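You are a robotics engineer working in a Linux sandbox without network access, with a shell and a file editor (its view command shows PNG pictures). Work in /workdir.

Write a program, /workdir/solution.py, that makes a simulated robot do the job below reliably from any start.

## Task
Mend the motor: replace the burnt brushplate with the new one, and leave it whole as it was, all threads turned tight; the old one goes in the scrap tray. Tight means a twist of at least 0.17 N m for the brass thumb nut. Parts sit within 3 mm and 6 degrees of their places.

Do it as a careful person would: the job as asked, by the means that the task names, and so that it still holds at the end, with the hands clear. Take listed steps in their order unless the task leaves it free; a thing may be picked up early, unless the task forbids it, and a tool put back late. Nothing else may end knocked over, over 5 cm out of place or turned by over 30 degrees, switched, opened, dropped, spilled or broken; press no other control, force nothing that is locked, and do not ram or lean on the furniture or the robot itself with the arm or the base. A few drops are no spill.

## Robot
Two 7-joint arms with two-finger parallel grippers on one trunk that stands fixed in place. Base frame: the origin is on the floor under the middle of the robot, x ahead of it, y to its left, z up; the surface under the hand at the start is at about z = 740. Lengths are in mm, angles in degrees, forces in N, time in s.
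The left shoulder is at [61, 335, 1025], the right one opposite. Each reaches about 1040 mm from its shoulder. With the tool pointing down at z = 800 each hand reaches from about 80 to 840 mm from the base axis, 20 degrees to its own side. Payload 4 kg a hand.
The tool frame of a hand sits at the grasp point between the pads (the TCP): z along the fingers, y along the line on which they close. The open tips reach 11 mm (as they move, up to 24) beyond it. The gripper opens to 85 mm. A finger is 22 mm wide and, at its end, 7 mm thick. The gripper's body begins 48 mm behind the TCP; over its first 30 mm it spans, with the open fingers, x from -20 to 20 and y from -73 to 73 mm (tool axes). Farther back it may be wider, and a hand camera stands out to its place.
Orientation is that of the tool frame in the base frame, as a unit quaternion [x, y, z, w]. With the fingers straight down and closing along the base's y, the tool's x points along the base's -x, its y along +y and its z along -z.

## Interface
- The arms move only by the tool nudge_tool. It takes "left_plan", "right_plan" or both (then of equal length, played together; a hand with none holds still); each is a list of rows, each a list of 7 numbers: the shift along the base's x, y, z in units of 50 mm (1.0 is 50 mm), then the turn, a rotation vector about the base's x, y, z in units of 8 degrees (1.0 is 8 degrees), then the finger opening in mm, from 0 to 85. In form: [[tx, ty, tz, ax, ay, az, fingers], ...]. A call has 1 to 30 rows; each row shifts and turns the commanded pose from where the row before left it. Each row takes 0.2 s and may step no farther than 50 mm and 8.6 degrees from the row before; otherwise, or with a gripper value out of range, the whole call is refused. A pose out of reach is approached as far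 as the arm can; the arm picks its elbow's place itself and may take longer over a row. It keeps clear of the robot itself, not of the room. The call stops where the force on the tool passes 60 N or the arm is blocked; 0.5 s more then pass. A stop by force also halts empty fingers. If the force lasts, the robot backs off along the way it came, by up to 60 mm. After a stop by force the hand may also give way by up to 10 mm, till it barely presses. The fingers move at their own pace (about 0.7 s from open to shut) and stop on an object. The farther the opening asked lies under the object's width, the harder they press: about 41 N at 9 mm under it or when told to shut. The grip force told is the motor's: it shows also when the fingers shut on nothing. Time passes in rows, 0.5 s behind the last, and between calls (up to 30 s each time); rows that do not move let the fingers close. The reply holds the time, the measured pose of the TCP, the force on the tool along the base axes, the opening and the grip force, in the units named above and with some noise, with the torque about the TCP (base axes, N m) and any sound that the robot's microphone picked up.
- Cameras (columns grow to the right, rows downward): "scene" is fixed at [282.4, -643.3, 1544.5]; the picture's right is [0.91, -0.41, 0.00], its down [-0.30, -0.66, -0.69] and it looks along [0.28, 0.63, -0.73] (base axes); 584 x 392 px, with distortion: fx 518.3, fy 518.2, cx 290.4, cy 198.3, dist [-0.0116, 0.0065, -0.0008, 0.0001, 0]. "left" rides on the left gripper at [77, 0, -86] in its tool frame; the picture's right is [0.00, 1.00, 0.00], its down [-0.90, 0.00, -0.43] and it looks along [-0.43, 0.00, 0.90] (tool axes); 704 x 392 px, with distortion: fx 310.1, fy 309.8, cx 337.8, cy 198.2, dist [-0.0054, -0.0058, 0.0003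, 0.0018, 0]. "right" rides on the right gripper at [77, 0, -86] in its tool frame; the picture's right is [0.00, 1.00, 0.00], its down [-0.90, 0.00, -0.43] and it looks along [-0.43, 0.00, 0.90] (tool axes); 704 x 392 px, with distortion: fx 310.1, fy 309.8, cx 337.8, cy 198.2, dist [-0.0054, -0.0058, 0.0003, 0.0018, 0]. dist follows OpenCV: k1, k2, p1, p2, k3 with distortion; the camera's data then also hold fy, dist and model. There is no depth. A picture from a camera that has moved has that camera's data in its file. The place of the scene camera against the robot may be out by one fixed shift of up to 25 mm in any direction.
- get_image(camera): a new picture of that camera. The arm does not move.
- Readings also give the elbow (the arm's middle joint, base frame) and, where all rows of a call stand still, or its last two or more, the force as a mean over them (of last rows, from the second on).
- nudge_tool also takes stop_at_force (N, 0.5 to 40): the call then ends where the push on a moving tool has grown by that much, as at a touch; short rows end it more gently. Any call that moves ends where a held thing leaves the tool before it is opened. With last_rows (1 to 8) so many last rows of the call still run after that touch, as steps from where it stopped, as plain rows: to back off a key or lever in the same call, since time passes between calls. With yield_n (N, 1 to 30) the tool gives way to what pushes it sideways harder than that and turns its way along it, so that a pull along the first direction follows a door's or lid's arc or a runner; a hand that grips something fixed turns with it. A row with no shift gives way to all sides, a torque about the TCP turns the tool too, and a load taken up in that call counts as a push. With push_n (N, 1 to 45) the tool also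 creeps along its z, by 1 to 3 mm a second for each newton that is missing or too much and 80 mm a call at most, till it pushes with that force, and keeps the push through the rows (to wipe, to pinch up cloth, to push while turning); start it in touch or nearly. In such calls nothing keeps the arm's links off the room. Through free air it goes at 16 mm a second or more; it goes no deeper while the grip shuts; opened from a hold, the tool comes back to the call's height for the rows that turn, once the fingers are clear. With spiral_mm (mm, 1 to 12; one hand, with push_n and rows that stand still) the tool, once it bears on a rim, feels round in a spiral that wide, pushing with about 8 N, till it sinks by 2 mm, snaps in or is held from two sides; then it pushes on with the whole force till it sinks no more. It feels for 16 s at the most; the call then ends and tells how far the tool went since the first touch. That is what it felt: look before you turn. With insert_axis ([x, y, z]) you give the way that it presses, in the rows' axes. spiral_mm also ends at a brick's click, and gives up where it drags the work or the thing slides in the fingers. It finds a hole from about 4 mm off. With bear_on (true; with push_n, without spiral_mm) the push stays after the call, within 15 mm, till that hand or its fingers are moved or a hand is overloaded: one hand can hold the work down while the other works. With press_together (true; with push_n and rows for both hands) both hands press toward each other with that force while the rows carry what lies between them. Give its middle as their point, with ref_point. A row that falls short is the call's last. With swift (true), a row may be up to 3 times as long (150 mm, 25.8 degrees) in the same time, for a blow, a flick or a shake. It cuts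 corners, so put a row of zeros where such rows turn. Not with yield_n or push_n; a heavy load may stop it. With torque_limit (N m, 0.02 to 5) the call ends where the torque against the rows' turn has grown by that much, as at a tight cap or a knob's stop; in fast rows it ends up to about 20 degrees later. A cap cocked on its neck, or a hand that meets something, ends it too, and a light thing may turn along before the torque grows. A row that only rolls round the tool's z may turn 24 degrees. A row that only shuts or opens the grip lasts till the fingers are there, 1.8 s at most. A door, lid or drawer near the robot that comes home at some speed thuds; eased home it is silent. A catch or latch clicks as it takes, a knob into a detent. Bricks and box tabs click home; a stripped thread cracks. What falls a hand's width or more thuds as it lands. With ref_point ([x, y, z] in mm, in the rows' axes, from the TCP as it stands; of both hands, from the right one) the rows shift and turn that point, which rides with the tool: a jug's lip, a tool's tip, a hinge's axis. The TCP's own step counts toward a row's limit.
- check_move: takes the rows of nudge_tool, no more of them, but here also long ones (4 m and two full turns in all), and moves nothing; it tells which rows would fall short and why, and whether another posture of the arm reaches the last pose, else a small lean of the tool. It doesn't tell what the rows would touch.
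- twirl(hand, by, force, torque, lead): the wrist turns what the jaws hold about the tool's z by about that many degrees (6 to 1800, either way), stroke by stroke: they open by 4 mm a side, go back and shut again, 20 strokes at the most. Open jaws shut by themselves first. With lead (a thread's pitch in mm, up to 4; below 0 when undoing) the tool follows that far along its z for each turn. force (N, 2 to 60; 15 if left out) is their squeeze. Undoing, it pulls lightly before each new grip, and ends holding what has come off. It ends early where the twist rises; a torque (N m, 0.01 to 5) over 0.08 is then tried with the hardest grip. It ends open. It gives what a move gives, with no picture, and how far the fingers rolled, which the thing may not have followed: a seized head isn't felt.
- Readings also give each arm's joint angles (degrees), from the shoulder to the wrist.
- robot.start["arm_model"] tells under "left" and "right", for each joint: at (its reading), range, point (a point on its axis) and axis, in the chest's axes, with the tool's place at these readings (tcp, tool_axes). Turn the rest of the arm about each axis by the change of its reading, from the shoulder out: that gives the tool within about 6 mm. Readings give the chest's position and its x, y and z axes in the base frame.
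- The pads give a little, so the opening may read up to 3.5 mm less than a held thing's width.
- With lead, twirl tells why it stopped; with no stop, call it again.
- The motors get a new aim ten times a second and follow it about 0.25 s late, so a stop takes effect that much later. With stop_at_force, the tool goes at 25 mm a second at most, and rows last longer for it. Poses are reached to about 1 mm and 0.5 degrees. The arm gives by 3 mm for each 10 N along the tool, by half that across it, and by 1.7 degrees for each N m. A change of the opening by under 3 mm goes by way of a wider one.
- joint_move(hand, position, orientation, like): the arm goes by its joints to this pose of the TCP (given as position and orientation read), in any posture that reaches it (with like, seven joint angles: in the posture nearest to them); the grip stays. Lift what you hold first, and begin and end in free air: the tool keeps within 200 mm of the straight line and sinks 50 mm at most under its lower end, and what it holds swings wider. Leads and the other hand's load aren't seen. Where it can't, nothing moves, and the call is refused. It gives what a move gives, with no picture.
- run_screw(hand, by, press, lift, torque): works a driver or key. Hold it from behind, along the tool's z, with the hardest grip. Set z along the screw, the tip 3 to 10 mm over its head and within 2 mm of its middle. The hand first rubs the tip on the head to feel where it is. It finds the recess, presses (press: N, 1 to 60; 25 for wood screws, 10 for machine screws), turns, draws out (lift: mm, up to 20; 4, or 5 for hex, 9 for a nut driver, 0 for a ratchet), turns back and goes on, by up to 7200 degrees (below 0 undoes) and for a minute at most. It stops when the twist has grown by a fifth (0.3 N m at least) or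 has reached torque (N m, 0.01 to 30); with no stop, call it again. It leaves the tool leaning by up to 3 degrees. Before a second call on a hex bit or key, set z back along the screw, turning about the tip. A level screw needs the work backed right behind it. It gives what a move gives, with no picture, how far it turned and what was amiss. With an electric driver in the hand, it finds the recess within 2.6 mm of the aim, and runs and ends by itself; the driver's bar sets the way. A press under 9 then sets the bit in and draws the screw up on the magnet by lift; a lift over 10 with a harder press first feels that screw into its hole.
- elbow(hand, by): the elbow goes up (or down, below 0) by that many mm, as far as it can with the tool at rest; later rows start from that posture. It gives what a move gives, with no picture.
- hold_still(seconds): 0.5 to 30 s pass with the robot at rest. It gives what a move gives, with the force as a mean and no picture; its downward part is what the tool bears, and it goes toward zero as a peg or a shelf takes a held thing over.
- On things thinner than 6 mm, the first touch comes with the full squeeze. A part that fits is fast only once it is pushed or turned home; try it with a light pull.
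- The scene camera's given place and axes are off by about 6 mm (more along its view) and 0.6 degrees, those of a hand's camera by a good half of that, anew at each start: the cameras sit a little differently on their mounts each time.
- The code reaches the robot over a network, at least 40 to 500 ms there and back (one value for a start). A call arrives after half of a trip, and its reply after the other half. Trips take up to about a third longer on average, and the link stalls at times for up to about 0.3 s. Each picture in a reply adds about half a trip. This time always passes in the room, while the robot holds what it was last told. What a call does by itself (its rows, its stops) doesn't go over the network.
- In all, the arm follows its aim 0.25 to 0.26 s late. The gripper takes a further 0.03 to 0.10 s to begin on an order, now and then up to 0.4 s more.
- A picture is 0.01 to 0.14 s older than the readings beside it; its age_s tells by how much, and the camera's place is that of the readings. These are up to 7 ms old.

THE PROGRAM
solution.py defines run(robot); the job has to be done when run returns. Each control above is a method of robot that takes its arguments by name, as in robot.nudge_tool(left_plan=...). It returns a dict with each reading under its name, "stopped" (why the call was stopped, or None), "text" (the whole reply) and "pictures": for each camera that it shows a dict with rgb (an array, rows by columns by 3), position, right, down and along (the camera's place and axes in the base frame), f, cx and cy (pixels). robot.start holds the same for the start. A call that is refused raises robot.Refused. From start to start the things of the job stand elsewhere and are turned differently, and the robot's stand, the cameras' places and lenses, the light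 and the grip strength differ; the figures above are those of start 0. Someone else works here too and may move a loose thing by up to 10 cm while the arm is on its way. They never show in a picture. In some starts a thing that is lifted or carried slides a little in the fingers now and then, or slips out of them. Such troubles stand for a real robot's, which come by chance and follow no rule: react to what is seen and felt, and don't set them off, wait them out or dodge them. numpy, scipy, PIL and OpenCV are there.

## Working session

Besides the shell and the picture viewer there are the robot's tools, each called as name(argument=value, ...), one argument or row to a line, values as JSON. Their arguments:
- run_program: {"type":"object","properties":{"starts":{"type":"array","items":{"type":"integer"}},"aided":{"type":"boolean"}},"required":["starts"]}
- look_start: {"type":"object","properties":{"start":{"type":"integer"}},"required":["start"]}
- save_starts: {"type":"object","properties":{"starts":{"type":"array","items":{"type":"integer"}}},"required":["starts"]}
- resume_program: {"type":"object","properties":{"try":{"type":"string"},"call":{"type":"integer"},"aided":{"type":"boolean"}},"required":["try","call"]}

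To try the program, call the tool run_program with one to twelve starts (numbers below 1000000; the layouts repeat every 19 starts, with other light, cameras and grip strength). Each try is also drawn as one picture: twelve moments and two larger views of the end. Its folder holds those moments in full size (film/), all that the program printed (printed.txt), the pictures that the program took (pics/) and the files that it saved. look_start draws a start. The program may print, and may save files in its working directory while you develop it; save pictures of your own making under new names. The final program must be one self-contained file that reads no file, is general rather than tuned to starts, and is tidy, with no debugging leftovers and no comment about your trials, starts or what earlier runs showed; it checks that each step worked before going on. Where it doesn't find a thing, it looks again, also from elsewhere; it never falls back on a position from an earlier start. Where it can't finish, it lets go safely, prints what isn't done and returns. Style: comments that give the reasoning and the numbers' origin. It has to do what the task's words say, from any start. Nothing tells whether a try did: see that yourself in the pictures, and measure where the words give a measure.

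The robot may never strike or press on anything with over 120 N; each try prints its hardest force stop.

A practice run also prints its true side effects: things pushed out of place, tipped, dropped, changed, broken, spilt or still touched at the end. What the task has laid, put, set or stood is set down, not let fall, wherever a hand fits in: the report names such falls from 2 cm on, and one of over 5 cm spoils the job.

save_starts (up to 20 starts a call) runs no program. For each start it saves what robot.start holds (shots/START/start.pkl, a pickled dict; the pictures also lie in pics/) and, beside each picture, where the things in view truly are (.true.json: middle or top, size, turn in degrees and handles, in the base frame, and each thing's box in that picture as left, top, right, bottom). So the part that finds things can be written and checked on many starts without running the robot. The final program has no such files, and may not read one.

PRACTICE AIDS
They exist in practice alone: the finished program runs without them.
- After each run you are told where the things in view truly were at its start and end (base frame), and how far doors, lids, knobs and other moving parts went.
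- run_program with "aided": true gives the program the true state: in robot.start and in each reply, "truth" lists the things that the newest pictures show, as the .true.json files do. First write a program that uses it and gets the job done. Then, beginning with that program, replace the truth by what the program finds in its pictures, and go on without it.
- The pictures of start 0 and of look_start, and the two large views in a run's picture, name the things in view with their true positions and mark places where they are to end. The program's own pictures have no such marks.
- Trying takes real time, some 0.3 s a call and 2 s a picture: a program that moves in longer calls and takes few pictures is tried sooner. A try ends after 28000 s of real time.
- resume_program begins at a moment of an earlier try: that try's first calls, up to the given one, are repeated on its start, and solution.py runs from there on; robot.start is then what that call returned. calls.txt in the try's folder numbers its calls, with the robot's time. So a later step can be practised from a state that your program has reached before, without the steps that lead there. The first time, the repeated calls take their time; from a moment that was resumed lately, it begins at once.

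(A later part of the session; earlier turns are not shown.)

run_program(
  starts=[211,212,213,214,215,216,217,218,219,220,221,222],
)

```text
start 211: the program ran to its end; ended at 1026 s after 446 calls; force stops 0; side effects: none; picture: runs/051_start211/film.png
truly, at the start (base frame, mm): new brushplate middle [591.0, 251.0, 747.0], turned 69.0 degrees; motor end cover middle [635.0, 50.0, 831.0], turned -90.0 degrees; brass thumb nut middle [635.0, 88.0, 850.0], turned -90.0 degrees; brass thumb nut middle [635.0, 12.0, 850.0], turned -90.0 degrees; scrap tray top [624.0, -188.0, 744.0], turned -89.0 degrees
truly, at the end (base frame, mm): motor end cover middle [635.0, 49.0, 831.0], turned -90.0 degrees; brass thumb nut middle [635.0, 88.0, 850.0], turned -104.0 degrees; brass thumb nut middle [635.0, 12.0, 850.0], turned -173.0 degrees; burnt brushplate middle [626.0, -187.0, 751.0], turned -135.0 degrees; scrap tray top [624.0, -188.0, 744.0], turned -89.0 degrees
take off the cover: left arm stopped in row 10 (left hand): the held thing left the tool

start 212: the program ran to its end; ended at 868 s after 364 calls; force stops 0; side effects: none; picture: runs/051_start212/film.png
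truly, at the start (base frame, mm): new brushplate middle [430.0, 82.0, 747.0], turned -2.0 degrees; motor end cover middle [585.0, -50.0, 831.0], turned -90.0 degrees; brass thumb nut middle [585.0, -12.0, 850.0], turned -90.0 degrees; brass thumb nut middle [585.0, -88.0, 850.0], turned -90.0 degrees; scrap tray top [513.0, -309.0, 744.0], turned -74.0 degrees; scrap tray middle [513.0, -309.0, 752.0], turned -74.0 degrees
truly, at the end (base frame, mm): new brushplate middle [585.0, -50.0, 822.0], turned -91.0 degrees; motor end cover middle [585.0, -49.0, 831.0], turned -91.0 degrees; brass thumb nut middle [585.0, -12.0, 850.0], turned -89.0 degrees; brass thumb nut middle [585.0, -88.0, 850.0], turned -98.0 degrees; burnt brushplate middle [516.0, -312.0, 751.0], turned -60.0 degrees; scrap tray top [513.0, -309.0, 744.0], turned -74.0 degrees; white loom lead middle [574.0, -526.0, 744.0]; scrap tray middle [513.0, -309.0, 752.0], turned -74.0 degrees

start 213: the program ran to its end; ended at 917 s after 407 calls; force stops 0; side effects: none; picture: runs/051_start213/film.png
truly, at the start (base frame, mm): new brushplate middle [607.0, 261.0, 747.0], turned 163.0 degrees; motor end cover middle [635.0, 100.0, 831.0], turned -90.0 degrees; brass thumb nut middle [635.0, 138.0, 850.0], turned -90.0 degrees; brass thumb nut middle [635.0, 62.0, 850.0], turned -90.0 degrees; scrap tray top [719.0, -152.0, 744.0], turned -111.0 degrees; scrap tray middle [719.0, -152.0, 752.0], turned -111.0 degrees; white loom lead middle [624.0, -376.0, 744.0]
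truly, at the end (base frame, mm): motor end cover middle [635.0, 100.0, 831.0], turned -91.0 degrees; brass thumb nut middle [635.0, 138.0, 850.0], turned -102.0 degrees; brass thumb nut middle [635.0, 62.0, 850.0], turned -104.0 degrees; burnt brushplate middle [721.0, -155.0, 751.0], turned -135.0 degrees; scrap tray top [719.0, -152.0, 744.0], turned -111.0 degrees

start 214: the program ran to its end; ended at 801 s after 355 calls; force stops 0; side effects: none; picture: runs/051_start214/film.png
truly, at the start (base frame, mm): new brushplate middle [534.0, 171.0, 747.0], turned -150.0 degrees; motor end cover middle [635.0, -50.0, 831.0], turned -90.0 degrees; brass thumb nut middle [635.0, -12.0, 850.0], turned -90.0 degrees; brass thumb nut middle [635.0, -88.0, 850.0], turned -90.0 degrees; scrap tray top [649.0, -314.0, 744.0], turned -55.0 degrees; scrap tray middle [649.0, -314.0, 752.0], turned -55.0 degrees; white loom lead middle [624.0, -526.0, 744.0]
truly, at the end (base frame, mm): new brushplate middle [635.0, -50.0, 822.0], turned -90.0 degrees; motor end cover middle [635.0, -49.0, 831.0], turned -91.0 degrees; brass thumb nut middle [635.0, -12.0, 850.0], turned -90.0 degrees; brass thumb nut middle [635.0, -88.0, 850.0], turned -94.0 degrees; burnt brushplate middle [650.0, -316.0, 751.0], turned -60.0 degrees; scrap tray top [649.0, -314.0, 744.0], turned -55.0 degrees

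start 215: the program ran to its end; ended at 810 s after 363 calls; force stops 0; side effects: none; picture: runs/051_start215/film.png
truly, at the start (base frame, mm): new brushplate middle [527.0, 149.0, 747.0], turned -72.0 degrees; motor end cover middle [585.0, 0.0, 831.0], turned -90.0 degrees; brass thumb nut middle [585.0, 38.0, 850.0], turned -90.0 degrees; brass thumb nut middle [585.0, -38.0, 850.0], turned -90.0 degrees; scrap tray top [551.0, -255.0, 744.0], turned -94.0 degrees; scrap tray middle [551.0, -255.0, 752.0], turned -94.0 degrees; white loom lead middle [574.0, -476.0, 744.0]; white loom plug middle [719.0, -410.0, 748.0], turned -90.0 degrees; red loom lead middle [620.0, -511.0, 744.0]
truly, at the end (base frame, mm): new brushplate middle [586.0, 1.0, 822.0], turned -90.0 degrees; motor end cover middle [584.0, 0.0, 831.0], turned -91.0 degrees; brass thumb nut middle [585.0, 38.0, 850.0], turned -85.0 degrees; brass thumb nut middle [585.0, -38.0, 850.0], turned -88.0 degrees; burnt brushplate middle [554.0, -257.0, 751.0], turned -45.0 degrees; scrap tray top [551.0, -255.0, 744.0], turned -94.0 degrees; white loom lead middle [574.0, -476.0, 744.0]

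start 216: the program ran to its end; ended at 976 s after 398 calls; force stops 0; side effects: none; picture: runs/051_start216/film.png
truly, at the start (base frame, mm): new brushplate middle [683.0, 158.0, 747.0], turned -41.0 degrees; motor end cover middle [585.0, -50.0, 831.0], turned -90.0 degrees; brass thumb nut middle [585.0, -12.0, 850.0], turned -90.0 degrees; brass thumb nut middle [585.0, -88.0, 850.0], turned -90.0 degrees; scrap tray top [517.0, -299.0, 744.0], turned -91.0 degrees; scrap tray middle [517.0, -299.0, 752.0], turned -91.0 degrees; white loom lead middle [574.0, -526.0, 744.0]; white loom plug middle [719.0, -460.0, 748.0], turned -90.0 degrees
truly, at the end (base frame, mm): new brushplate middle [586.0, -50.0, 822.0], turned -90.0 degrees; insulating disc middle [585.0, -50.0, 835.0], turned -91.0 degrees; motor end cover middle [585.0, -49.0, 831.0], turned -90.0 degrees; brass thumb nut middle [585.0, -12.0, 850.0], turned -86.0 degrees; brass thumb nut middle [585.0, -88.0, 850.0], turned -92.0 degrees; burnt brushplate middle [520.0, -300.0, 751.0], turned -60.0 degrees; scrap tray top [517.0, -299.0, 744.0], turned -91.0 degrees; white loom lead middle [574.0, -526.0, 744.0]; scrap tray middle [517.0, -299.0, 752.0], turned -91.0 degrees

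start 217: the program ran to its end; ended at 938 s after 358 calls; force stops 0; side effects: none; picture: runs/051_start217/film.png
truly, at the start (base frame, mm): new brushplate middle [537.0, 55.0, 747.0], turned 58.0 degrees; motor end cover middle [685.0, -50.0, 831.0], turned -90.0 degrees; brass thumb nut middle [685.0, -12.0, 850.0], turned -90.0 degrees; brass thumb nut middle [685.0, -88.0, 850.0], turned -90.0 degrees; scrap tray top [664.0, -315.0, 744.0], turned -106.0 degrees; scrap tray middle [664.0, -315.0, 752.0], turned -106.0 degrees; white loom lead middle [674.0, -526.0, 744.0]
truly, at the end (base frame, mm): new brushplate middle [685.0, -50.0, 822.0], turned -91.0 degrees; motor end cover middle [685.0, -50.0, 831.0], turned -91.0 degrees; brass thumb nut middle [685.0, -12.0, 850.0], turned -92.0 degrees; brass thumb nut middle [685.0, -88.0, 850.0], turned -96.0 degrees; burnt brushplate middle [667.0, -318.0, 751.0], turned -60.0 degrees; scrap tray top [664.0, -315.0, 744.0], turned -106.0 degrees

start 218: the program ran to its end; ended at 901 s after 400 calls; force stops 0; side effects: none; picture: runs/051_start218/film.png
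truly, at the start (base frame, mm): new brushplate middle [692.0, 136.0, 747.0], turned 91.0 degrees; motor end cover middle [635.0, 0.0, 831.0], turned -90.0 degrees; brass thumb nut middle [635.0, 38.0, 850.0], turned -90.0 degrees; brass thumb nut middle [635.0, -38.0, 850.0], turned -90.0 degrees; scrap tray top [638.0, -198.0, 744.0], turned -104.0 degrees; scrap tray middle [638.0, -198.0, 752.0], turned -104.0 degrees; white loom lead middle [624.0, -476.0, 744.0]; red loom lead middle [670.0, -511.0, 744.0]; white loom plug middle [769.0, -410.0, 748.0], turned -90.0 degrees
truly, at the end (base frame, mm): motor end cover middle [635.0, 1.0, 831.0], turned -91.0 degrees; brass thumb nut middle [635.0, 38.0, 850.0], turned -112.0 degrees; brass thumb nut middle [635.0, -38.0, 850.0], turned -118.0 degrees; burnt brushplate middle [639.0, -200.0, 751.0], turned -135.0 degrees; scrap tray top [638.0, -198.0, 744.0], turned -104.0 degrees

start 219: the program ran to its end; ended at 852 s after 387 calls; force stops 0; side effects: none; picture: runs/051_start219/film.png
truly, at the start (base frame, mm): new brushplate middle [616.0, 258.0, 747.0], turned 59.0 degrees; motor end cover middle [535.0, 100.0, 831.0], turned -90.0 degrees; brass thumb nut middle [535.0, 138.0, 850.0], turned -90.0 degrees; brass thumb nut middle [535.0, 62.0, 850.0], turned -90.0 degrees; scrap tray top [589.0, -69.0, 744.0], turned -86.0 degrees; scrap tray middle [589.0, -69.0, 752.0], turned -86.0 degrees; white loom lead middle [523.0, -376.0, 744.0]; white loom plug middle [669.0, -310.0, 748.0], turned -90.0 degrees
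truly, at the end (base frame, mm): motor end cover middle [535.0, 100.0, 831.0], turned -90.0 degrees; brass thumb nut middle [535.0, 138.0, 850.0], turned -109.0 degrees; brass thumb nut middle [535.0, 62.0, 850.0], turned 144.0 degrees; burnt brushplate middle [592.0, -71.0, 751.0], turned -135.0 degrees; scrap tray top [589.0, -69.0, 744.0], turned -86.0 degrees; white loom lead middle [523.0, -376.0, 744.0]; blue loom lead middle [564.0, -454.0, 744.0]; red loom lead middle [570.0, -412.0, 744.0]; blue loom plug middle [604.0, -532.0, 748.0], turned 180.0 degrees
screw on the right nut: the fingers shut to 0 mm on the right nut
screw on the right nut: the right nut is not seen where it should be

start 220: the program ran to its end; ended at 875 s after 402 calls; force stops 0; side effects: none; picture: runs/051_start220/film.png
truly, at the start (base frame, mm): new brushplate middle [509.0, 250.0, 747.0], turned 97.0 degrees; motor end cover middle [535.0, 0.0, 831.0], turned -90.0 degrees; brass thumb nut middle [535.0, 38.0, 850.0], turned -90.0 degrees; brass thumb nut middle [535.0, -38.0, 850.0], turned -90.0 degrees; scrap tray top [617.0, -192.0, 744.0], turned -83.0 degrees; scrap tray middle [617.0, -192.0, 752.0], turned -83.0 degrees
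truly, at the end (base frame, mm): motor end cover middle [535.0, 1.0, 831.0], turned -91.0 degrees; brass thumb nut middle [535.0, 38.0, 850.0], turned -115.0 degrees; brass thumb nut middle [535.0, -38.0, 850.0], turned -89.0 degrees; burnt brushplate middle [618.0, -194.0, 751.0], turned -135.0 degrees; scrap tray top [617.0, -192.0, 744.0], turned -83.0 degrees; white loom lead middle [524.0, -476.0, 744.0]; blue loom lead middle [565.0, -554.0, 744.0]; red loom lead middle [570.0, -511.0, 744.0]

start 221: the program ran to its end; ended at 855 s after 399 calls; force stops 0; side effects: none; picture: runs/051_start221/film.png
truly, at the start (base frame, mm): new brushplate middle [541.0, 184.0, 747.0], turned -58.0 degrees; motor end cover middle [585.0, -50.0, 831.0], turned -90.0 degrees; brass thumb nut middle [585.0, -12.0, 850.0], turned -90.0 degrees; brass thumb nut middle [585.0, -88.0, 850.0], turned -90.0 degrees; scrap tray top [499.0, -209.0, 744.0], turned -98.0 degrees; scrap tray middle [499.0, -209.0, 752.0], turned -98.0 degrees; white loom lead middle [574.0, -526.0, 744.0]; white loom plug middle [719.0, -460.0, 748.0], turned -90.0 degrees
truly, at the end (base frame, mm): new brushplate middle [586.0, -50.0, 822.0], turned -90.0 degrees; motor end cover middle [585.0, -50.0, 831.0], turned -91.0 degrees; brass thumb nut middle [585.0, -12.0, 850.0], turned 36.0 degrees; brass thumb nut middle [585.0, -88.0, 850.0], turned -92.0 degrees; burnt brushplate middle [500.0, -211.0, 751.0], turned -46.0 degrees; scrap tray top [499.0, -209.0, 744.0], turned -98.0 degrees; white loom lead middle [574.0, -526.0, 744.0]
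screw on the left nut: the left nut has slipped out of the fingers

start 222: the program ran to its end; ended at 833 s after 358 calls; force stops 0; side effects: none; picture: runs/051_start222/film.png
truly, at the start (base frame, mm): new brushplate middle [425.0, 51.0, 747.0], turned -16.0 degrees; motor end cover middle [585.0, 0.0, 831.0], turned -90.0 degrees; brass thumb nut middle [585.0, 38.0, 850.0], turned -90.0 degrees; brass thumb nut middle [585.0, -38.0, 850.0], turned -90.0 degrees; scrap tray top [635.0, -210.0, 744.0], turned -67.0 degrees; scrap tray middle [635.0, -210.0, 752.0], turned -67.0 degrees; white loom lead middle [574.0, -476.0, 744.0]; white loom plug middle [719.0, -410.0, 748.0], turned -90.0 degrees; red loom lead middle [620.0, -511.0, 744.0]
truly, at the end (base frame, mm): new brushplate middle [585.0, 0.0, 822.0], turned -91.0 degrees; motor end cover middle [584.0, 0.0, 831.0], turned -91.0 degrees; brass thumb nut middle [585.0, 38.0, 850.0], turned -84.0 degrees; brass thumb nut middle [585.0, -38.0, 850.0], turned -92.0 degrees; burnt brushplate middle [637.0, -211.0, 751.0], turned -45.0 degrees; scrap tray top [635.0, -210.0, 744.0], turned -67.0 degrees; white loom lead middle [574.0, -476.0, 744.0]
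```

View /workdir/runs/051_start211/film.png

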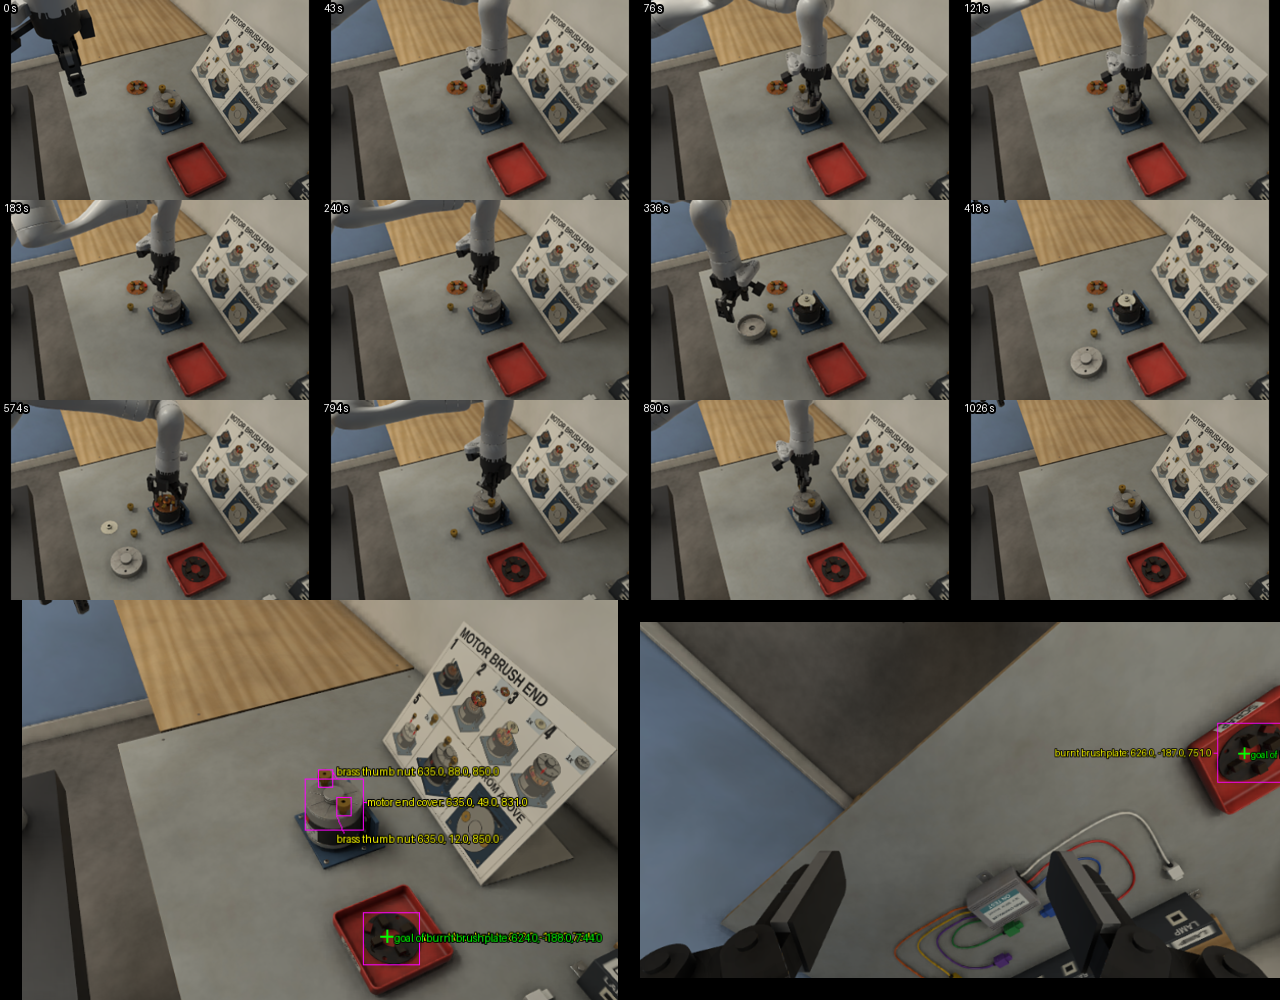

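View /workdir/runs/051_start219/film.png

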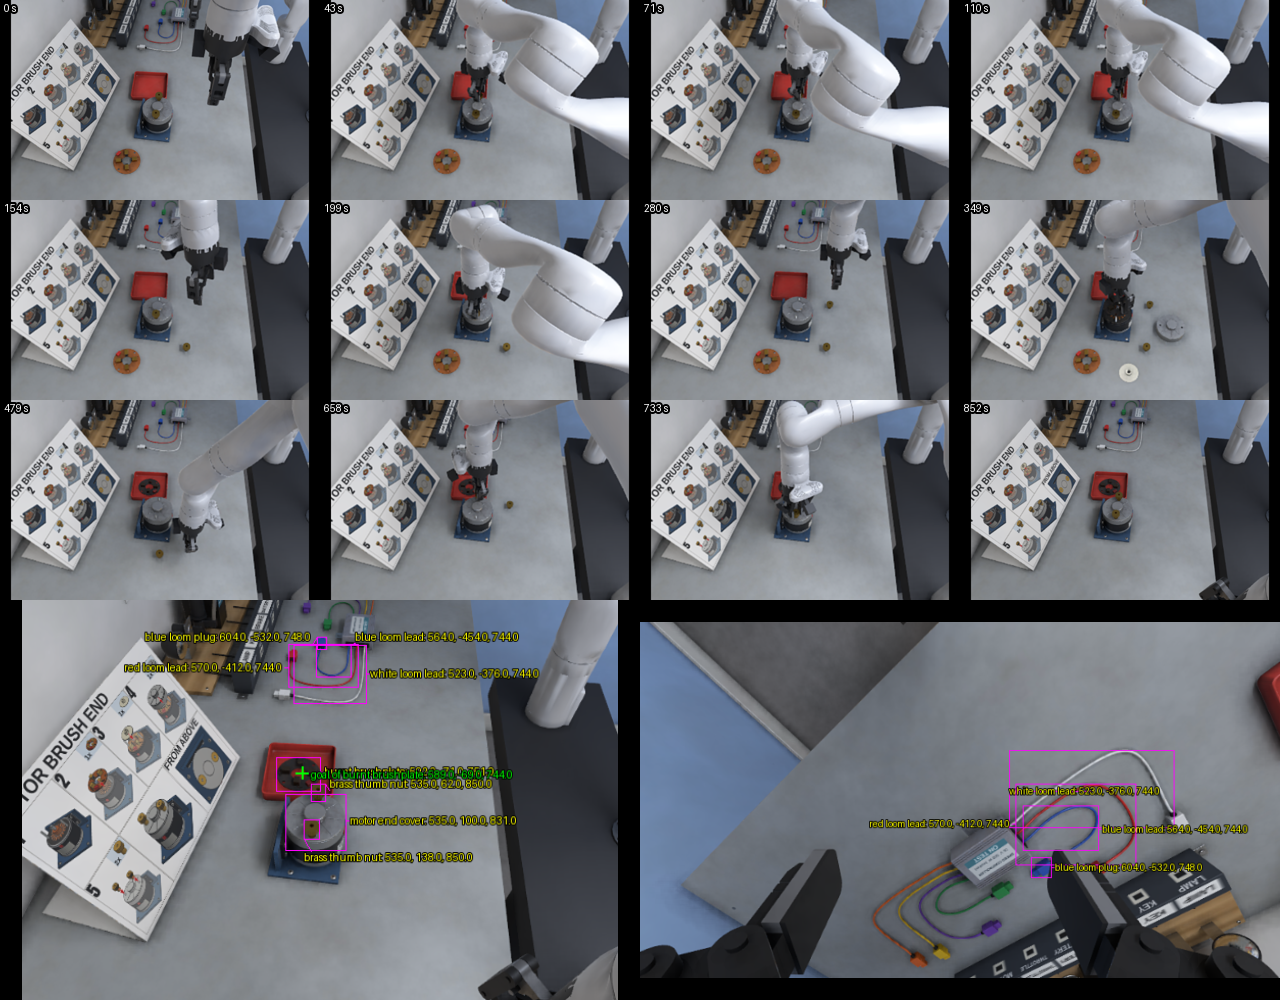

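View /workdir/runs/051_start221/film.png

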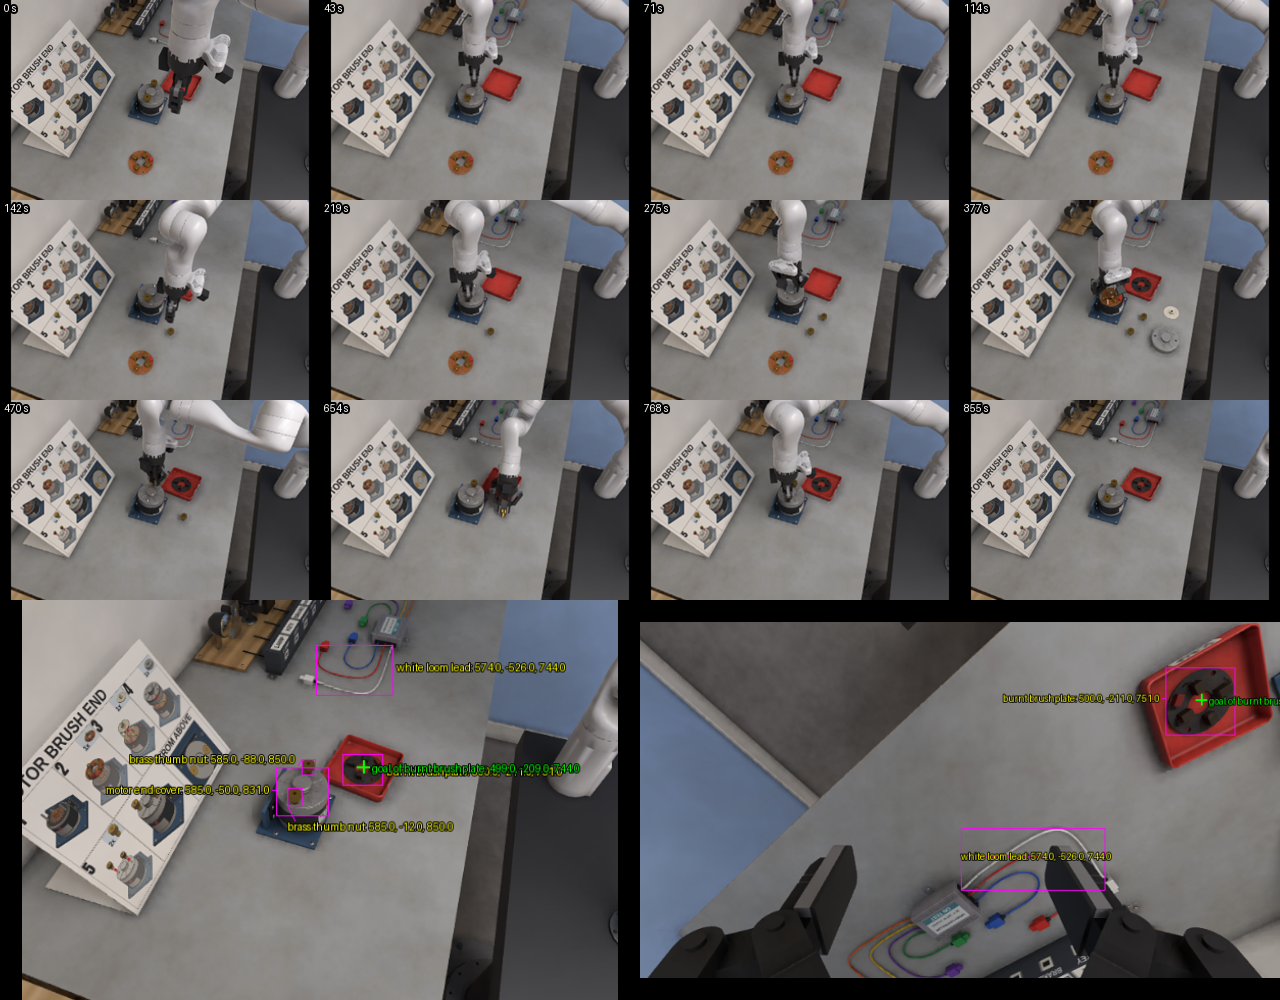

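```bash
cd /workdir && cp solution.py final_051.py && cp -r src src_051 && md5sum solution.py && ls runs/051_start211 && df -h . | tail -1
```

```text
4607268d05f48741a49243ccddaa00f0  solution.py
calls.txt
film
film.png
pics
printed.txt
solution.py
/dev/vda        252G  9.6G   72G  12% /
```

run_program(
  starts=[223,224,225,226,227,228,229,230,231,232,233,234],
)

```text
start 223: the program ran to its end; ended at 779 s after 360 calls; force stops 0; side effects: none; picture: runs/052_start223/film.png
truly, at the start (base frame, mm): new brushplate middle [441.0, 114.0, 747.0], turned 163.0 degrees; motor end cover middle [535.0, -50.0, 831.0], turned -90.0 degrees; brass thumb nut middle [535.0, -12.0, 850.0], turned -90.0 degrees; brass thumb nut middle [535.0, -88.0, 850.0], turned -90.0 degrees; scrap tray top [608.0, -300.0, 744.0], turned -86.0 degrees; motor leaflet middle [757.0, 49.0, 873.0], turned -89.0 degrees; scrap tray middle [608.0, -300.0, 752.0], turned -86.0 degrees
truly, at the end (base frame, mm): new brushplate middle [534.0, -51.0, 822.0], turned -90.0 degrees; motor end cover middle [534.0, -49.0, 831.0], turned -90.0 degrees; brass thumb nut middle [535.0, -12.0, 850.0], turned -84.0 degrees; brass thumb nut middle [535.0, -88.0, 850.0], turned -91.0 degrees; burnt brushplate middle [609.0, -301.0, 751.0], turned -60.0 degrees; scrap tray top [608.0, -300.0, 744.0], turned -86.0 degrees; white loom lead middle [524.0, -526.0, 744.0]; red loom lead middle [570.0, -561.0, 744.0]; blue loom lead middle [565.0, -604.0, 744.0]

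start 224: the program ran to its end; ended at 885 s after 357 calls; force stops 0; side effects: none; picture: runs/052_start224/film.png
truly, at the start (base frame, mm): new brushplate middle [425.0, 198.0, 747.0], turned 116.0 degrees; motor end cover middle [535.0, 50.0, 831.0], turned -90.0 degrees; brass thumb nut middle [535.0, 88.0, 850.0], turned -90.0 degrees; brass thumb nut middle [535.0, 12.0, 850.0], turned -90.0 degrees; scrap tray top [683.0, -179.0, 744.0], turned -84.0 degrees; scrap tray middle [683.0, -179.0, 752.0], turned -84.0 degrees; motor leaflet middle [745.0, 138.0, 873.0], turned -94.0 degrees; white loom lead middle [524.0, -426.0, 744.0]
truly, at the end (base frame, mm): new brushplate middle [535.0, 51.0, 822.0], turned -91.0 degrees; motor end cover middle [535.0, 50.0, 831.0], turned -91.0 degrees; brass thumb nut middle [535.0, 88.0, 850.0], turned -78.0 degrees; brass thumb nut middle [535.0, 12.0, 850.0], turned -79.0 degrees; burnt brushplate middle [688.0, -180.0, 751.0], turned -45.0 degrees; scrap tray top [683.0, -179.0, 744.0], turned -84.0 degrees; white loom lead middle [524.0, -426.0, 744.0]; blue loom lead middle [565.0, -504.0, 744.0]; red loom lead middle [570.0, -461.0, 744.0]; blue loom plug middle [604.0, -582.0, 748.0], turned -180.0 degrees

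start 225: the program ran to its end; ended at 853 s after 357 calls; force stops 0; side effects: none; picture: runs/052_start225/film.png
truly, at the start (base frame, mm): new brushplate middle [541.0, 167.0, 747.0], turned -116.0 degrees; motor end cover middle [685.0, -50.0, 831.0], turned -90.0 degrees; brass thumb nut middle [685.0, -12.0, 850.0], turned -90.0 degrees; brass thumb nut middle [685.0, -88.0, 850.0], turned -90.0 degrees; scrap tray top [658.0, -313.0, 744.0], turned -107.0 degrees
truly, at the end (base frame, mm): new brushplate middle [685.0, -49.0, 822.0], turned -90.0 degrees; motor end cover middle [685.0, -50.0, 831.0], turned -91.0 degrees; brass thumb nut middle [685.0, -12.0, 850.0], turned -96.0 degrees; brass thumb nut middle [685.0, -88.0, 850.0], turned -96.0 degrees; burnt brushplate middle [660.0, -314.0, 751.0], turned -60.0 degrees; scrap tray top [658.0, -313.0, 744.0], turned -107.0 degrees

start 226: the program ran to its end; ended at 1004 s after 409 calls; force stops 0; side effects: none; picture: runs/052_start226/film.png
truly, at the start (base frame, mm): new brushplate middle [658.0, 203.0, 747.0], turned -120.0 degrees; motor end cover middle [585.0, 0.0, 831.0], turned -90.0 degrees; brass thumb nut middle [585.0, 38.0, 850.0], turned -90.0 degrees; brass thumb nut middle [585.0, -38.0, 850.0], turned -90.0 degrees; scrap tray top [551.0, -255.0, 744.0], turned -55.0 degrees; scrap tray middle [551.0, -255.0, 752.0], turned -55.0 degrees; white loom lead middle [574.0, -476.0, 744.0]; white loom plug middle [719.0, -410.0, 748.0], turned -90.0 degrees; red loom lead middle [620.0, -511.0, 744.0]
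truly, at the end (base frame, mm): motor end cover middle [585.0, 0.0, 831.0], turned -91.0 degrees; brass thumb nut middle [585.0, 38.0, 850.0], turned -115.0 degrees; burnt brushplate middle [551.0, -253.0, 751.0], turned -135.0 degrees; scrap tray top [551.0, -255.0, 744.0], turned -55.0 degrees; white loom lead middle [574.0, -476.0, 744.0]
fit the insulating disc: the insulating disc is not seen where it should be

start 227: the program ran to its end; ended at 1074 s after 467 calls; force stops 0; side effects: none; picture: runs/052_start227/film.png
truly, at the start (base frame, mm): new brushplate middle [563.0, 96.0, 747.0], turned 73.0 degrees; motor end cover middle [585.0, -50.0, 831.0], turned -90.0 degrees; brass thumb nut middle [585.0, -12.0, 850.0], turned -90.0 degrees; brass thumb nut middle [585.0, -88.0, 850.0], turned -90.0 degrees; scrap tray top [620.0, -313.0, 744.0], turned -91.0 degrees; scrap tray middle [620.0, -313.0, 752.0], turned -91.0 degrees; motor leaflet middle [811.0, 46.0, 873.0], turned -84.0 degrees
truly, at the end (base frame, mm): new brushplate middle [585.0, -51.0, 822.0], turned -90.0 degrees; motor end cover middle [586.0, -50.0, 831.0], turned -90.0 degrees; brass thumb nut middle [585.0, -12.0, 850.0], turned -85.0 degrees; brass thumb nut middle [585.0, -88.0, 850.0], turned -98.0 degrees; burnt brushplate middle [623.0, -316.0, 751.0], turned -60.0 degrees; scrap tray top [620.0, -313.0, 744.0], turned -91.0 degrees; white loom lead middle [574.0, -526.0, 744.0]
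take off the cover: the cover has slipped out of the fingers
take off the cover: right arm stopped in row 1 (right hand): the held thing left the tool
fit the cover: right arm stopped in row 4 (right hand): the held thing left the tool
fit the cover: right arm stopped in row 5 (right hand): the held thing left the tool

start 228: the program ran to its end; ended at 828 s after 362 calls; force stops 0; side effects: none; picture: runs/052_start228/film.png
truly, at the start (base frame, mm): new brushplate middle [519.0, 130.0, 747.0], turned -38.0 degrees; motor end cover middle [635.0, -50.0, 831.0], turned -90.0 degrees; brass thumb nut middle [635.0, -12.0, 850.0], turned -90.0 degrees; brass thumb nut middle [635.0, -88.0, 850.0], turned -90.0 degrees; scrap tray top [656.0, -320.0, 744.0], turned -116.0 degrees; scrap tray middle [656.0, -320.0, 752.0], turned -116.0 degrees
truly, at the end (base frame, mm): new brushplate middle [635.0, -50.0, 822.0], turned -91.0 degrees; motor end cover middle [635.0, -50.0, 831.0], turned -91.0 degrees; brass thumb nut middle [635.0, -12.0, 850.0], turned -91.0 degrees; brass thumb nut middle [635.0, -88.0, 850.0], turned -96.0 degrees; burnt brushplate middle [657.0, -323.0, 751.0], turned -60.0 degrees; scrap tray top [656.0, -320.0, 744.0], turned -116.0 degrees

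start 229: the program ran to its end; ended at 884 s after 359 calls; force stops 0; side effects: none; picture: runs/052_start229/film.png
truly, at the start (base frame, mm): new brushplate middle [534.0, 190.0, 747.0], turned -143.0 degrees; motor end cover middle [585.0, 0.0, 831.0], turned -90.0 degrees; brass thumb nut middle [585.0, 38.0, 850.0], turned -90.0 degrees; brass thumb nut middle [585.0, -38.0, 850.0], turned -90.0 degrees; scrap tray top [563.0, -226.0, 744.0], turned -90.0 degrees; scrap tray middle [563.0, -226.0, 752.0], turned -90.0 degrees
truly, at the end (base frame, mm): new brushplate middle [585.0, 0.0, 822.0], turned -91.0 degrees; motor end cover middle [585.0, 0.0, 831.0], turned -91.0 degrees; brass thumb nut middle [585.0, 38.0, 850.0], turned -85.0 degrees; brass thumb nut middle [585.0, -38.0, 850.0], turned -90.0 degrees; burnt brushplate middle [565.0, -228.0, 751.0], turned -45.0 degrees; scrap tray top [563.0, -226.0, 744.0], turned -90.0 degrees; white loom lead middle [574.0, -476.0, 744.0]

start 230: the program ran to its end; ended at 900 s after 407 calls; force stops 0; side effects: none; picture: runs/052_start230/film.png
truly, at the start (base frame, mm): new brushplate middle [591.0, 251.0, 747.0], turned 69.0 degrees; motor end cover middle [635.0, 50.0, 831.0], turned -90.0 degrees; brass thumb nut middle [635.0, 88.0, 850.0], turned -90.0 degrees; brass thumb nut middle [635.0, 12.0, 850.0], turned -90.0 degrees; scrap tray top [624.0, -188.0, 744.0], turned -89.0 degrees; scrap tray middle [624.0, -188.0, 752.0], turned -89.0 degrees; white loom lead middle [623.0, -426.0, 744.0]; white loom plug middle [769.0, -360.0, 748.0], turned -90.0 degrees; red loom lead middle [670.0, -462.0, 744.0]
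truly, at the end (base frame, mm): motor end cover middle [634.0, 50.0, 831.0], turned -90.0 degrees; brass thumb nut middle [635.0, 88.0, 850.0], turned -170.0 degrees; brass thumb nut middle [635.0, 12.0, 850.0], turned -115.0 degrees; burnt brushplate middle [627.0, -191.0, 751.0], turned -135.0 degrees; scrap tray top [624.0, -188.0, 744.0], turned -89.0 degrees

start 231: the program ran to its end; ended at 774 s after 359 calls; force stops 0; side effects: none; picture: runs/052_start231/film.png
truly, at the start (base frame, mm): new brushplate middle [430.0, 82.0, 747.0], turned -2.0 degrees; motor end cover middle [585.0, -50.0, 831.0], turned -90.0 degrees; brass thumb nut middle [585.0, -12.0, 850.0], turned -90.0 degrees; brass thumb nut middle [585.0, -88.0, 850.0], turned -90.0 degrees; scrap tray top [513.0, -309.0, 744.0], turned -74.0 degrees; scrap tray middle [513.0, -309.0, 752.0], turned -74.0 degrees; white loom lead middle [574.0, -526.0, 744.0]; white loom plug middle [719.0, -460.0, 748.0], turned -90.0 degrees
truly, at the end (base frame, mm): new brushplate middle [585.0, -49.0, 822.0], turned -91.0 degrees; motor end cover middle [585.0, -49.0, 831.0], turned -91.0 degrees; brass thumb nut middle [585.0, -12.0, 850.0], turned -92.0 degrees; brass thumb nut middle [585.0, -88.0, 850.0], turned -101.0 degrees; burnt brushplate middle [516.0, -311.0, 751.0], turned -60.0 degrees; scrap tray top [513.0, -309.0, 744.0], turned -74.0 degrees; white loom lead middle [574.0, -526.0, 744.0]; scrap tray middle [513.0, -309.0, 752.0], turned -74.0 degrees

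start 232: the program ran to its end; ended at 1096 s after 490 calls; force stops 0; side effects: none; picture: runs/052_start232/film.png
truly, at the start (base frame, mm): new brushplate middle [607.0, 261.0, 747.0], turned 163.0 degrees; motor end cover middle [635.0, 100.0, 831.0], turned -90.0 degrees; brass thumb nut middle [635.0, 138.0, 850.0], turned -90.0 degrees; brass thumb nut middle [635.0, 62.0, 850.0], turned -90.0 degrees; scrap tray top [719.0, -152.0, 744.0], turned -111.0 degrees; scrap tray middle [719.0, -152.0, 752.0], turned -111.0 degrees
truly, at the end (base frame, mm): motor end cover middle [636.0, 100.0, 831.0], turned -90.0 degrees; brass thumb nut middle [635.0, 138.0, 850.0], turned -72.0 degrees; brass thumb nut middle [635.0, 62.0, 850.0], turned -110.0 degrees; burnt brushplate middle [720.0, -155.0, 751.0], turned -135.0 degrees; scrap tray top [719.0, -152.0, 744.0], turned -111.0 degrees
take off the left nut: left arm stopped in row 9 (left hand): the held thing left the tool
put the burnt brushplate in the scrap tray: right arm does not reach [507. 264. 805.]
fit the cover: left arm stopped in row 5 (left hand): the held thing left the tool

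start 233: the program ran to its end; ended at 955 s after 358 calls; force stops 0; side effects: none; picture: runs/052_start233/film.png
truly, at the start (base frame, mm): new brushplate middle [534.0, 171.0, 747.0], turned -150.0 degrees; motor end cover middle [635.0, -50.0, 831.0], turned -90.0 degrees; brass thumb nut middle [635.0, -12.0, 850.0], turned -90.0 degrees; brass thumb nut middle [635.0, -88.0, 850.0], turned -90.0 degrees; scrap tray top [649.0, -314.0, 744.0], turned -55.0 degrees; scrap tray middle [649.0, -314.0, 752.0], turned -55.0 degrees
truly, at the end (base frame, mm): new brushplate middle [635.0, -49.0, 822.0], turned -91.0 degrees; motor end cover middle [635.0, -49.0, 831.0], turned -91.0 degrees; brass thumb nut middle [635.0, -12.0, 850.0], turned -91.0 degrees; brass thumb nut middle [635.0, -88.0, 850.0], turned -97.0 degrees; burnt brushplate middle [650.0, -316.0, 751.0], turned -61.0 degrees; scrap tray top [649.0, -314.0, 744.0], turned -55.0 degrees

start 234: the program ran to its end; ended at 937 s after 401 calls; force stops 0; side effects: none; picture: runs/052_start234/film.png
truly, at the start (base frame, mm): new brushplate middle [527.0, 149.0, 747.0], turned -72.0 degrees; motor end cover middle [585.0, 0.0, 831.0], turned -90.0 degrees; brass thumb nut middle [585.0, 38.0, 850.0], turned -90.0 degrees; brass thumb nut middle [585.0, -38.0, 850.0], turned -90.0 degrees; scrap tray top [551.0, -255.0, 744.0], turned -94.0 degrees; scrap tray middle [551.0, -255.0, 752.0], turned -94.0 degrees; white loom lead middle [574.0, -476.0, 744.0]; white loom plug middle [719.0, -410.0, 748.0], turned -90.0 degrees; red loom lead middle [620.0, -511.0, 744.0]
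truly, at the end (base frame, mm): new brushplate middle [585.0, 0.0, 822.0], turned -91.0 degrees; motor end cover middle [585.0, 0.0, 831.0], turned -90.0 degrees; brass thumb nut middle [585.0, 38.0, 850.0], turned -84.0 degrees; brass thumb nut middle [585.0, -38.0, 850.0], turned -90.0 degrees; burnt brushplate middle [554.0, -259.0, 751.0], turned -46.0 degrees; scrap tray top [551.0, -255.0, 744.0], turned -94.0 degrees; white loom lead middle [574.0, -476.0, 744.0]
fit the insulating disc: right arm stopped in row 6 (right hand): the held thing left the tool
fit the cover: the fingers shut to 0 mm on the cover
```

View /workdir/runs/052_start226/film.png

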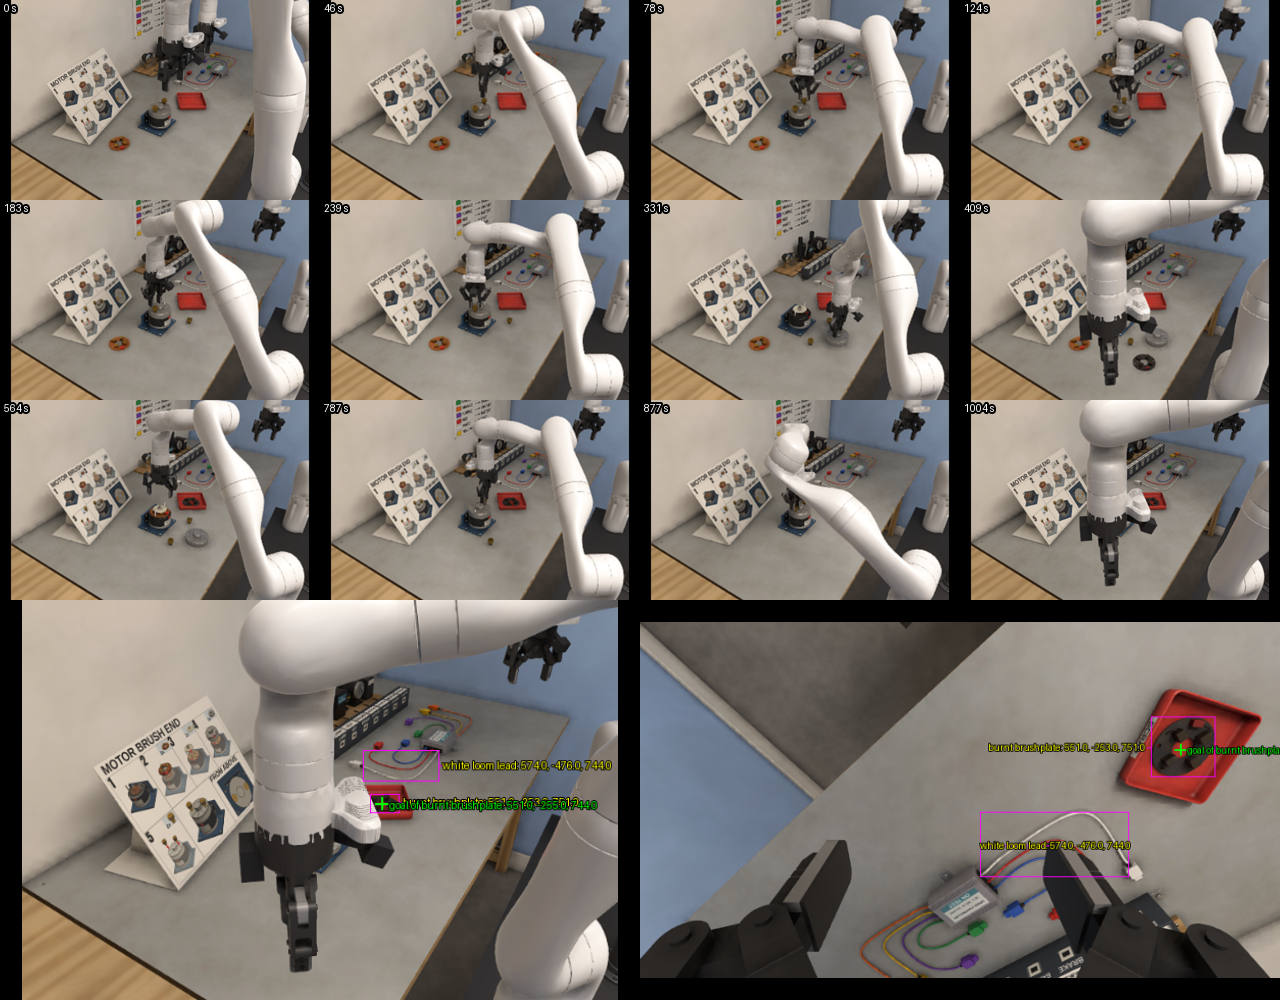

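View /workdir/runs/052_start232/film.png

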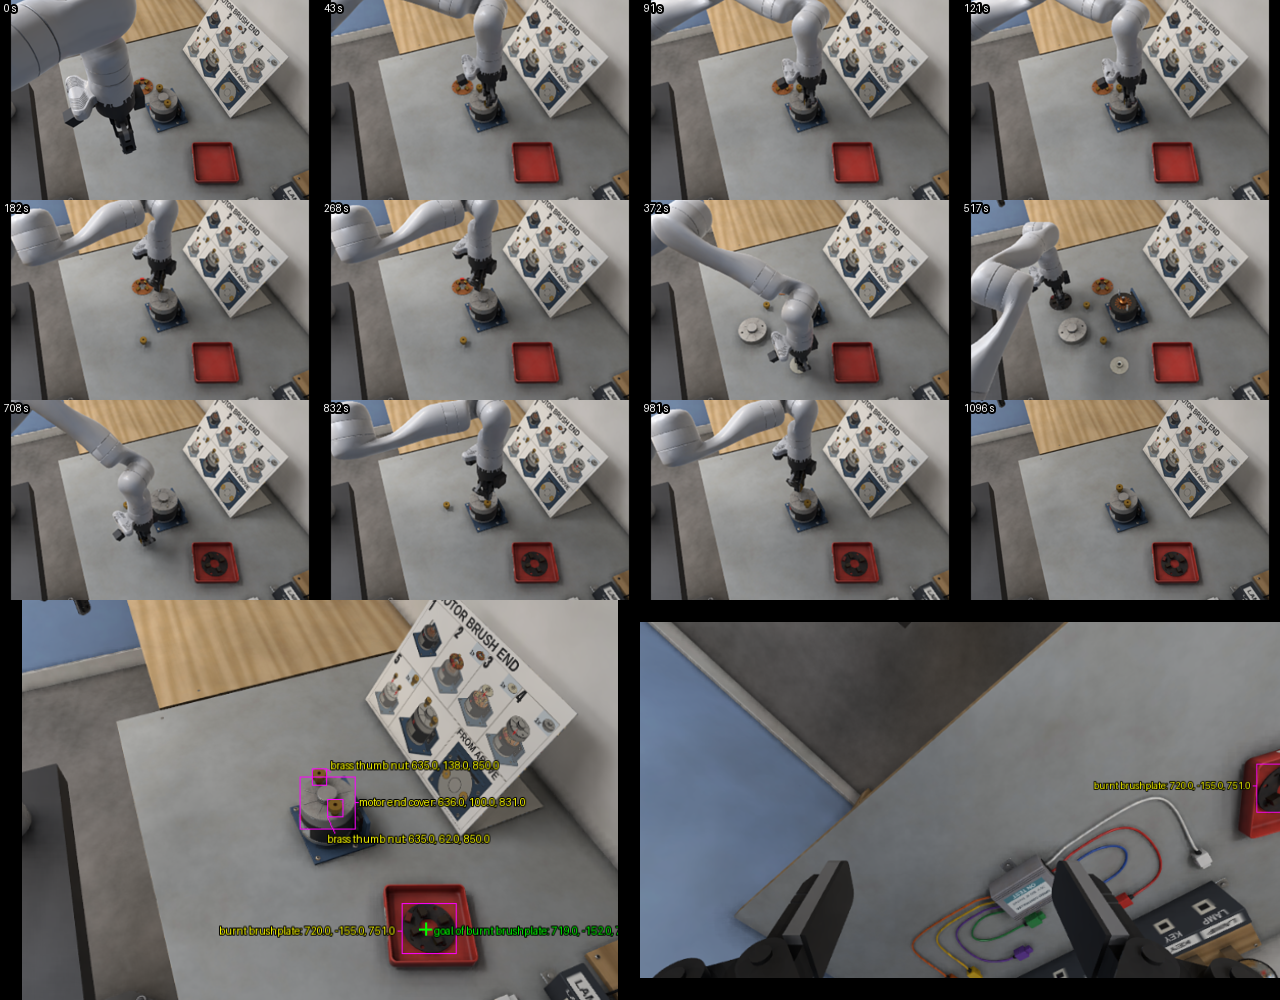

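```bash
cd /workdir && tail -32 runs/052_start226/calls.txt | cut -c1-260; ls runs/052_start226/pics | tail -8; ls runs/052_start226/film
```

```text
378 912.8 s nudge_tool
379 918.7 s nudge_tool
380 920.7 s nudge_tool
381 927.1 s nudge_tool
382 933.3 s nudge_tool
383 934.5 s nudge_tool
384 941.1 s nudge_tool
385 942.3 s nudge_tool
386 943.5 s nudge_tool
387 944.5 s nudge_tool
388 946.1 s nudge_tool
389 947.3 s nudge_tool
390 948.7 s nudge_tool
391 952.8 s nudge_tool
392 954.0 s nudge_tool
393 955.2 s nudge_tool
394 958.4 s nudge_tool
395 959.6 s nudge_tool
396 960.8 s nudge_tool
397 962.0 s nudge_tool
398 963.8 s nudge_tool
399 965.0 s nudge_tool
400 966.2 s nudge_tool
401 978.4 s twirl
402 979.4 s nudge_tool
403 981.6 s nudge_tool
404 993.7 s twirl
405 994.7 s nudge_tool
406 995.7 s nudge_tool
407 997.3 s nudge_tool
408 998.5 s nudge_tool
409 1003.4 s nudge_tool
325_left.json
325_left.png
338_left.json
338_left.png
396_left.json
396_left.png
409_left.json
409_left.png
00_0s.png
01_46s.png
02_78s.png
03_124s.png
04_183s.png
05_239s.png
06_331s.png
07_409s.png
08_564s.png
09_787s.png
10_877s.png
11_1004s.png
```

```bash
cd /workdir && python3 -c "
from PIL import Image
ims=[Image.open(f'runs/052_start226/pics/{n}_left.png') for n in (338,396,409)]
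W,H=ims[0].size
m=Image.new('RGB',(2*W,2*H))
for i,im in enumerate(ims): m.paste(im,((i%2)*W,(i//2)*H))
f=Image.open('runs/052_start226/film/09_787s.png'); m.paste(f,(W,H))
m.save('v/e226.png')"; grep -n twirl runs/052_start226/calls.txt
```

```text
335:335 769.8 s twirl
338:338 786.8 s twirl
341:341 801.3 s twirl
401:401 978.4 s twirl
404:404 993.7 s twirl
```

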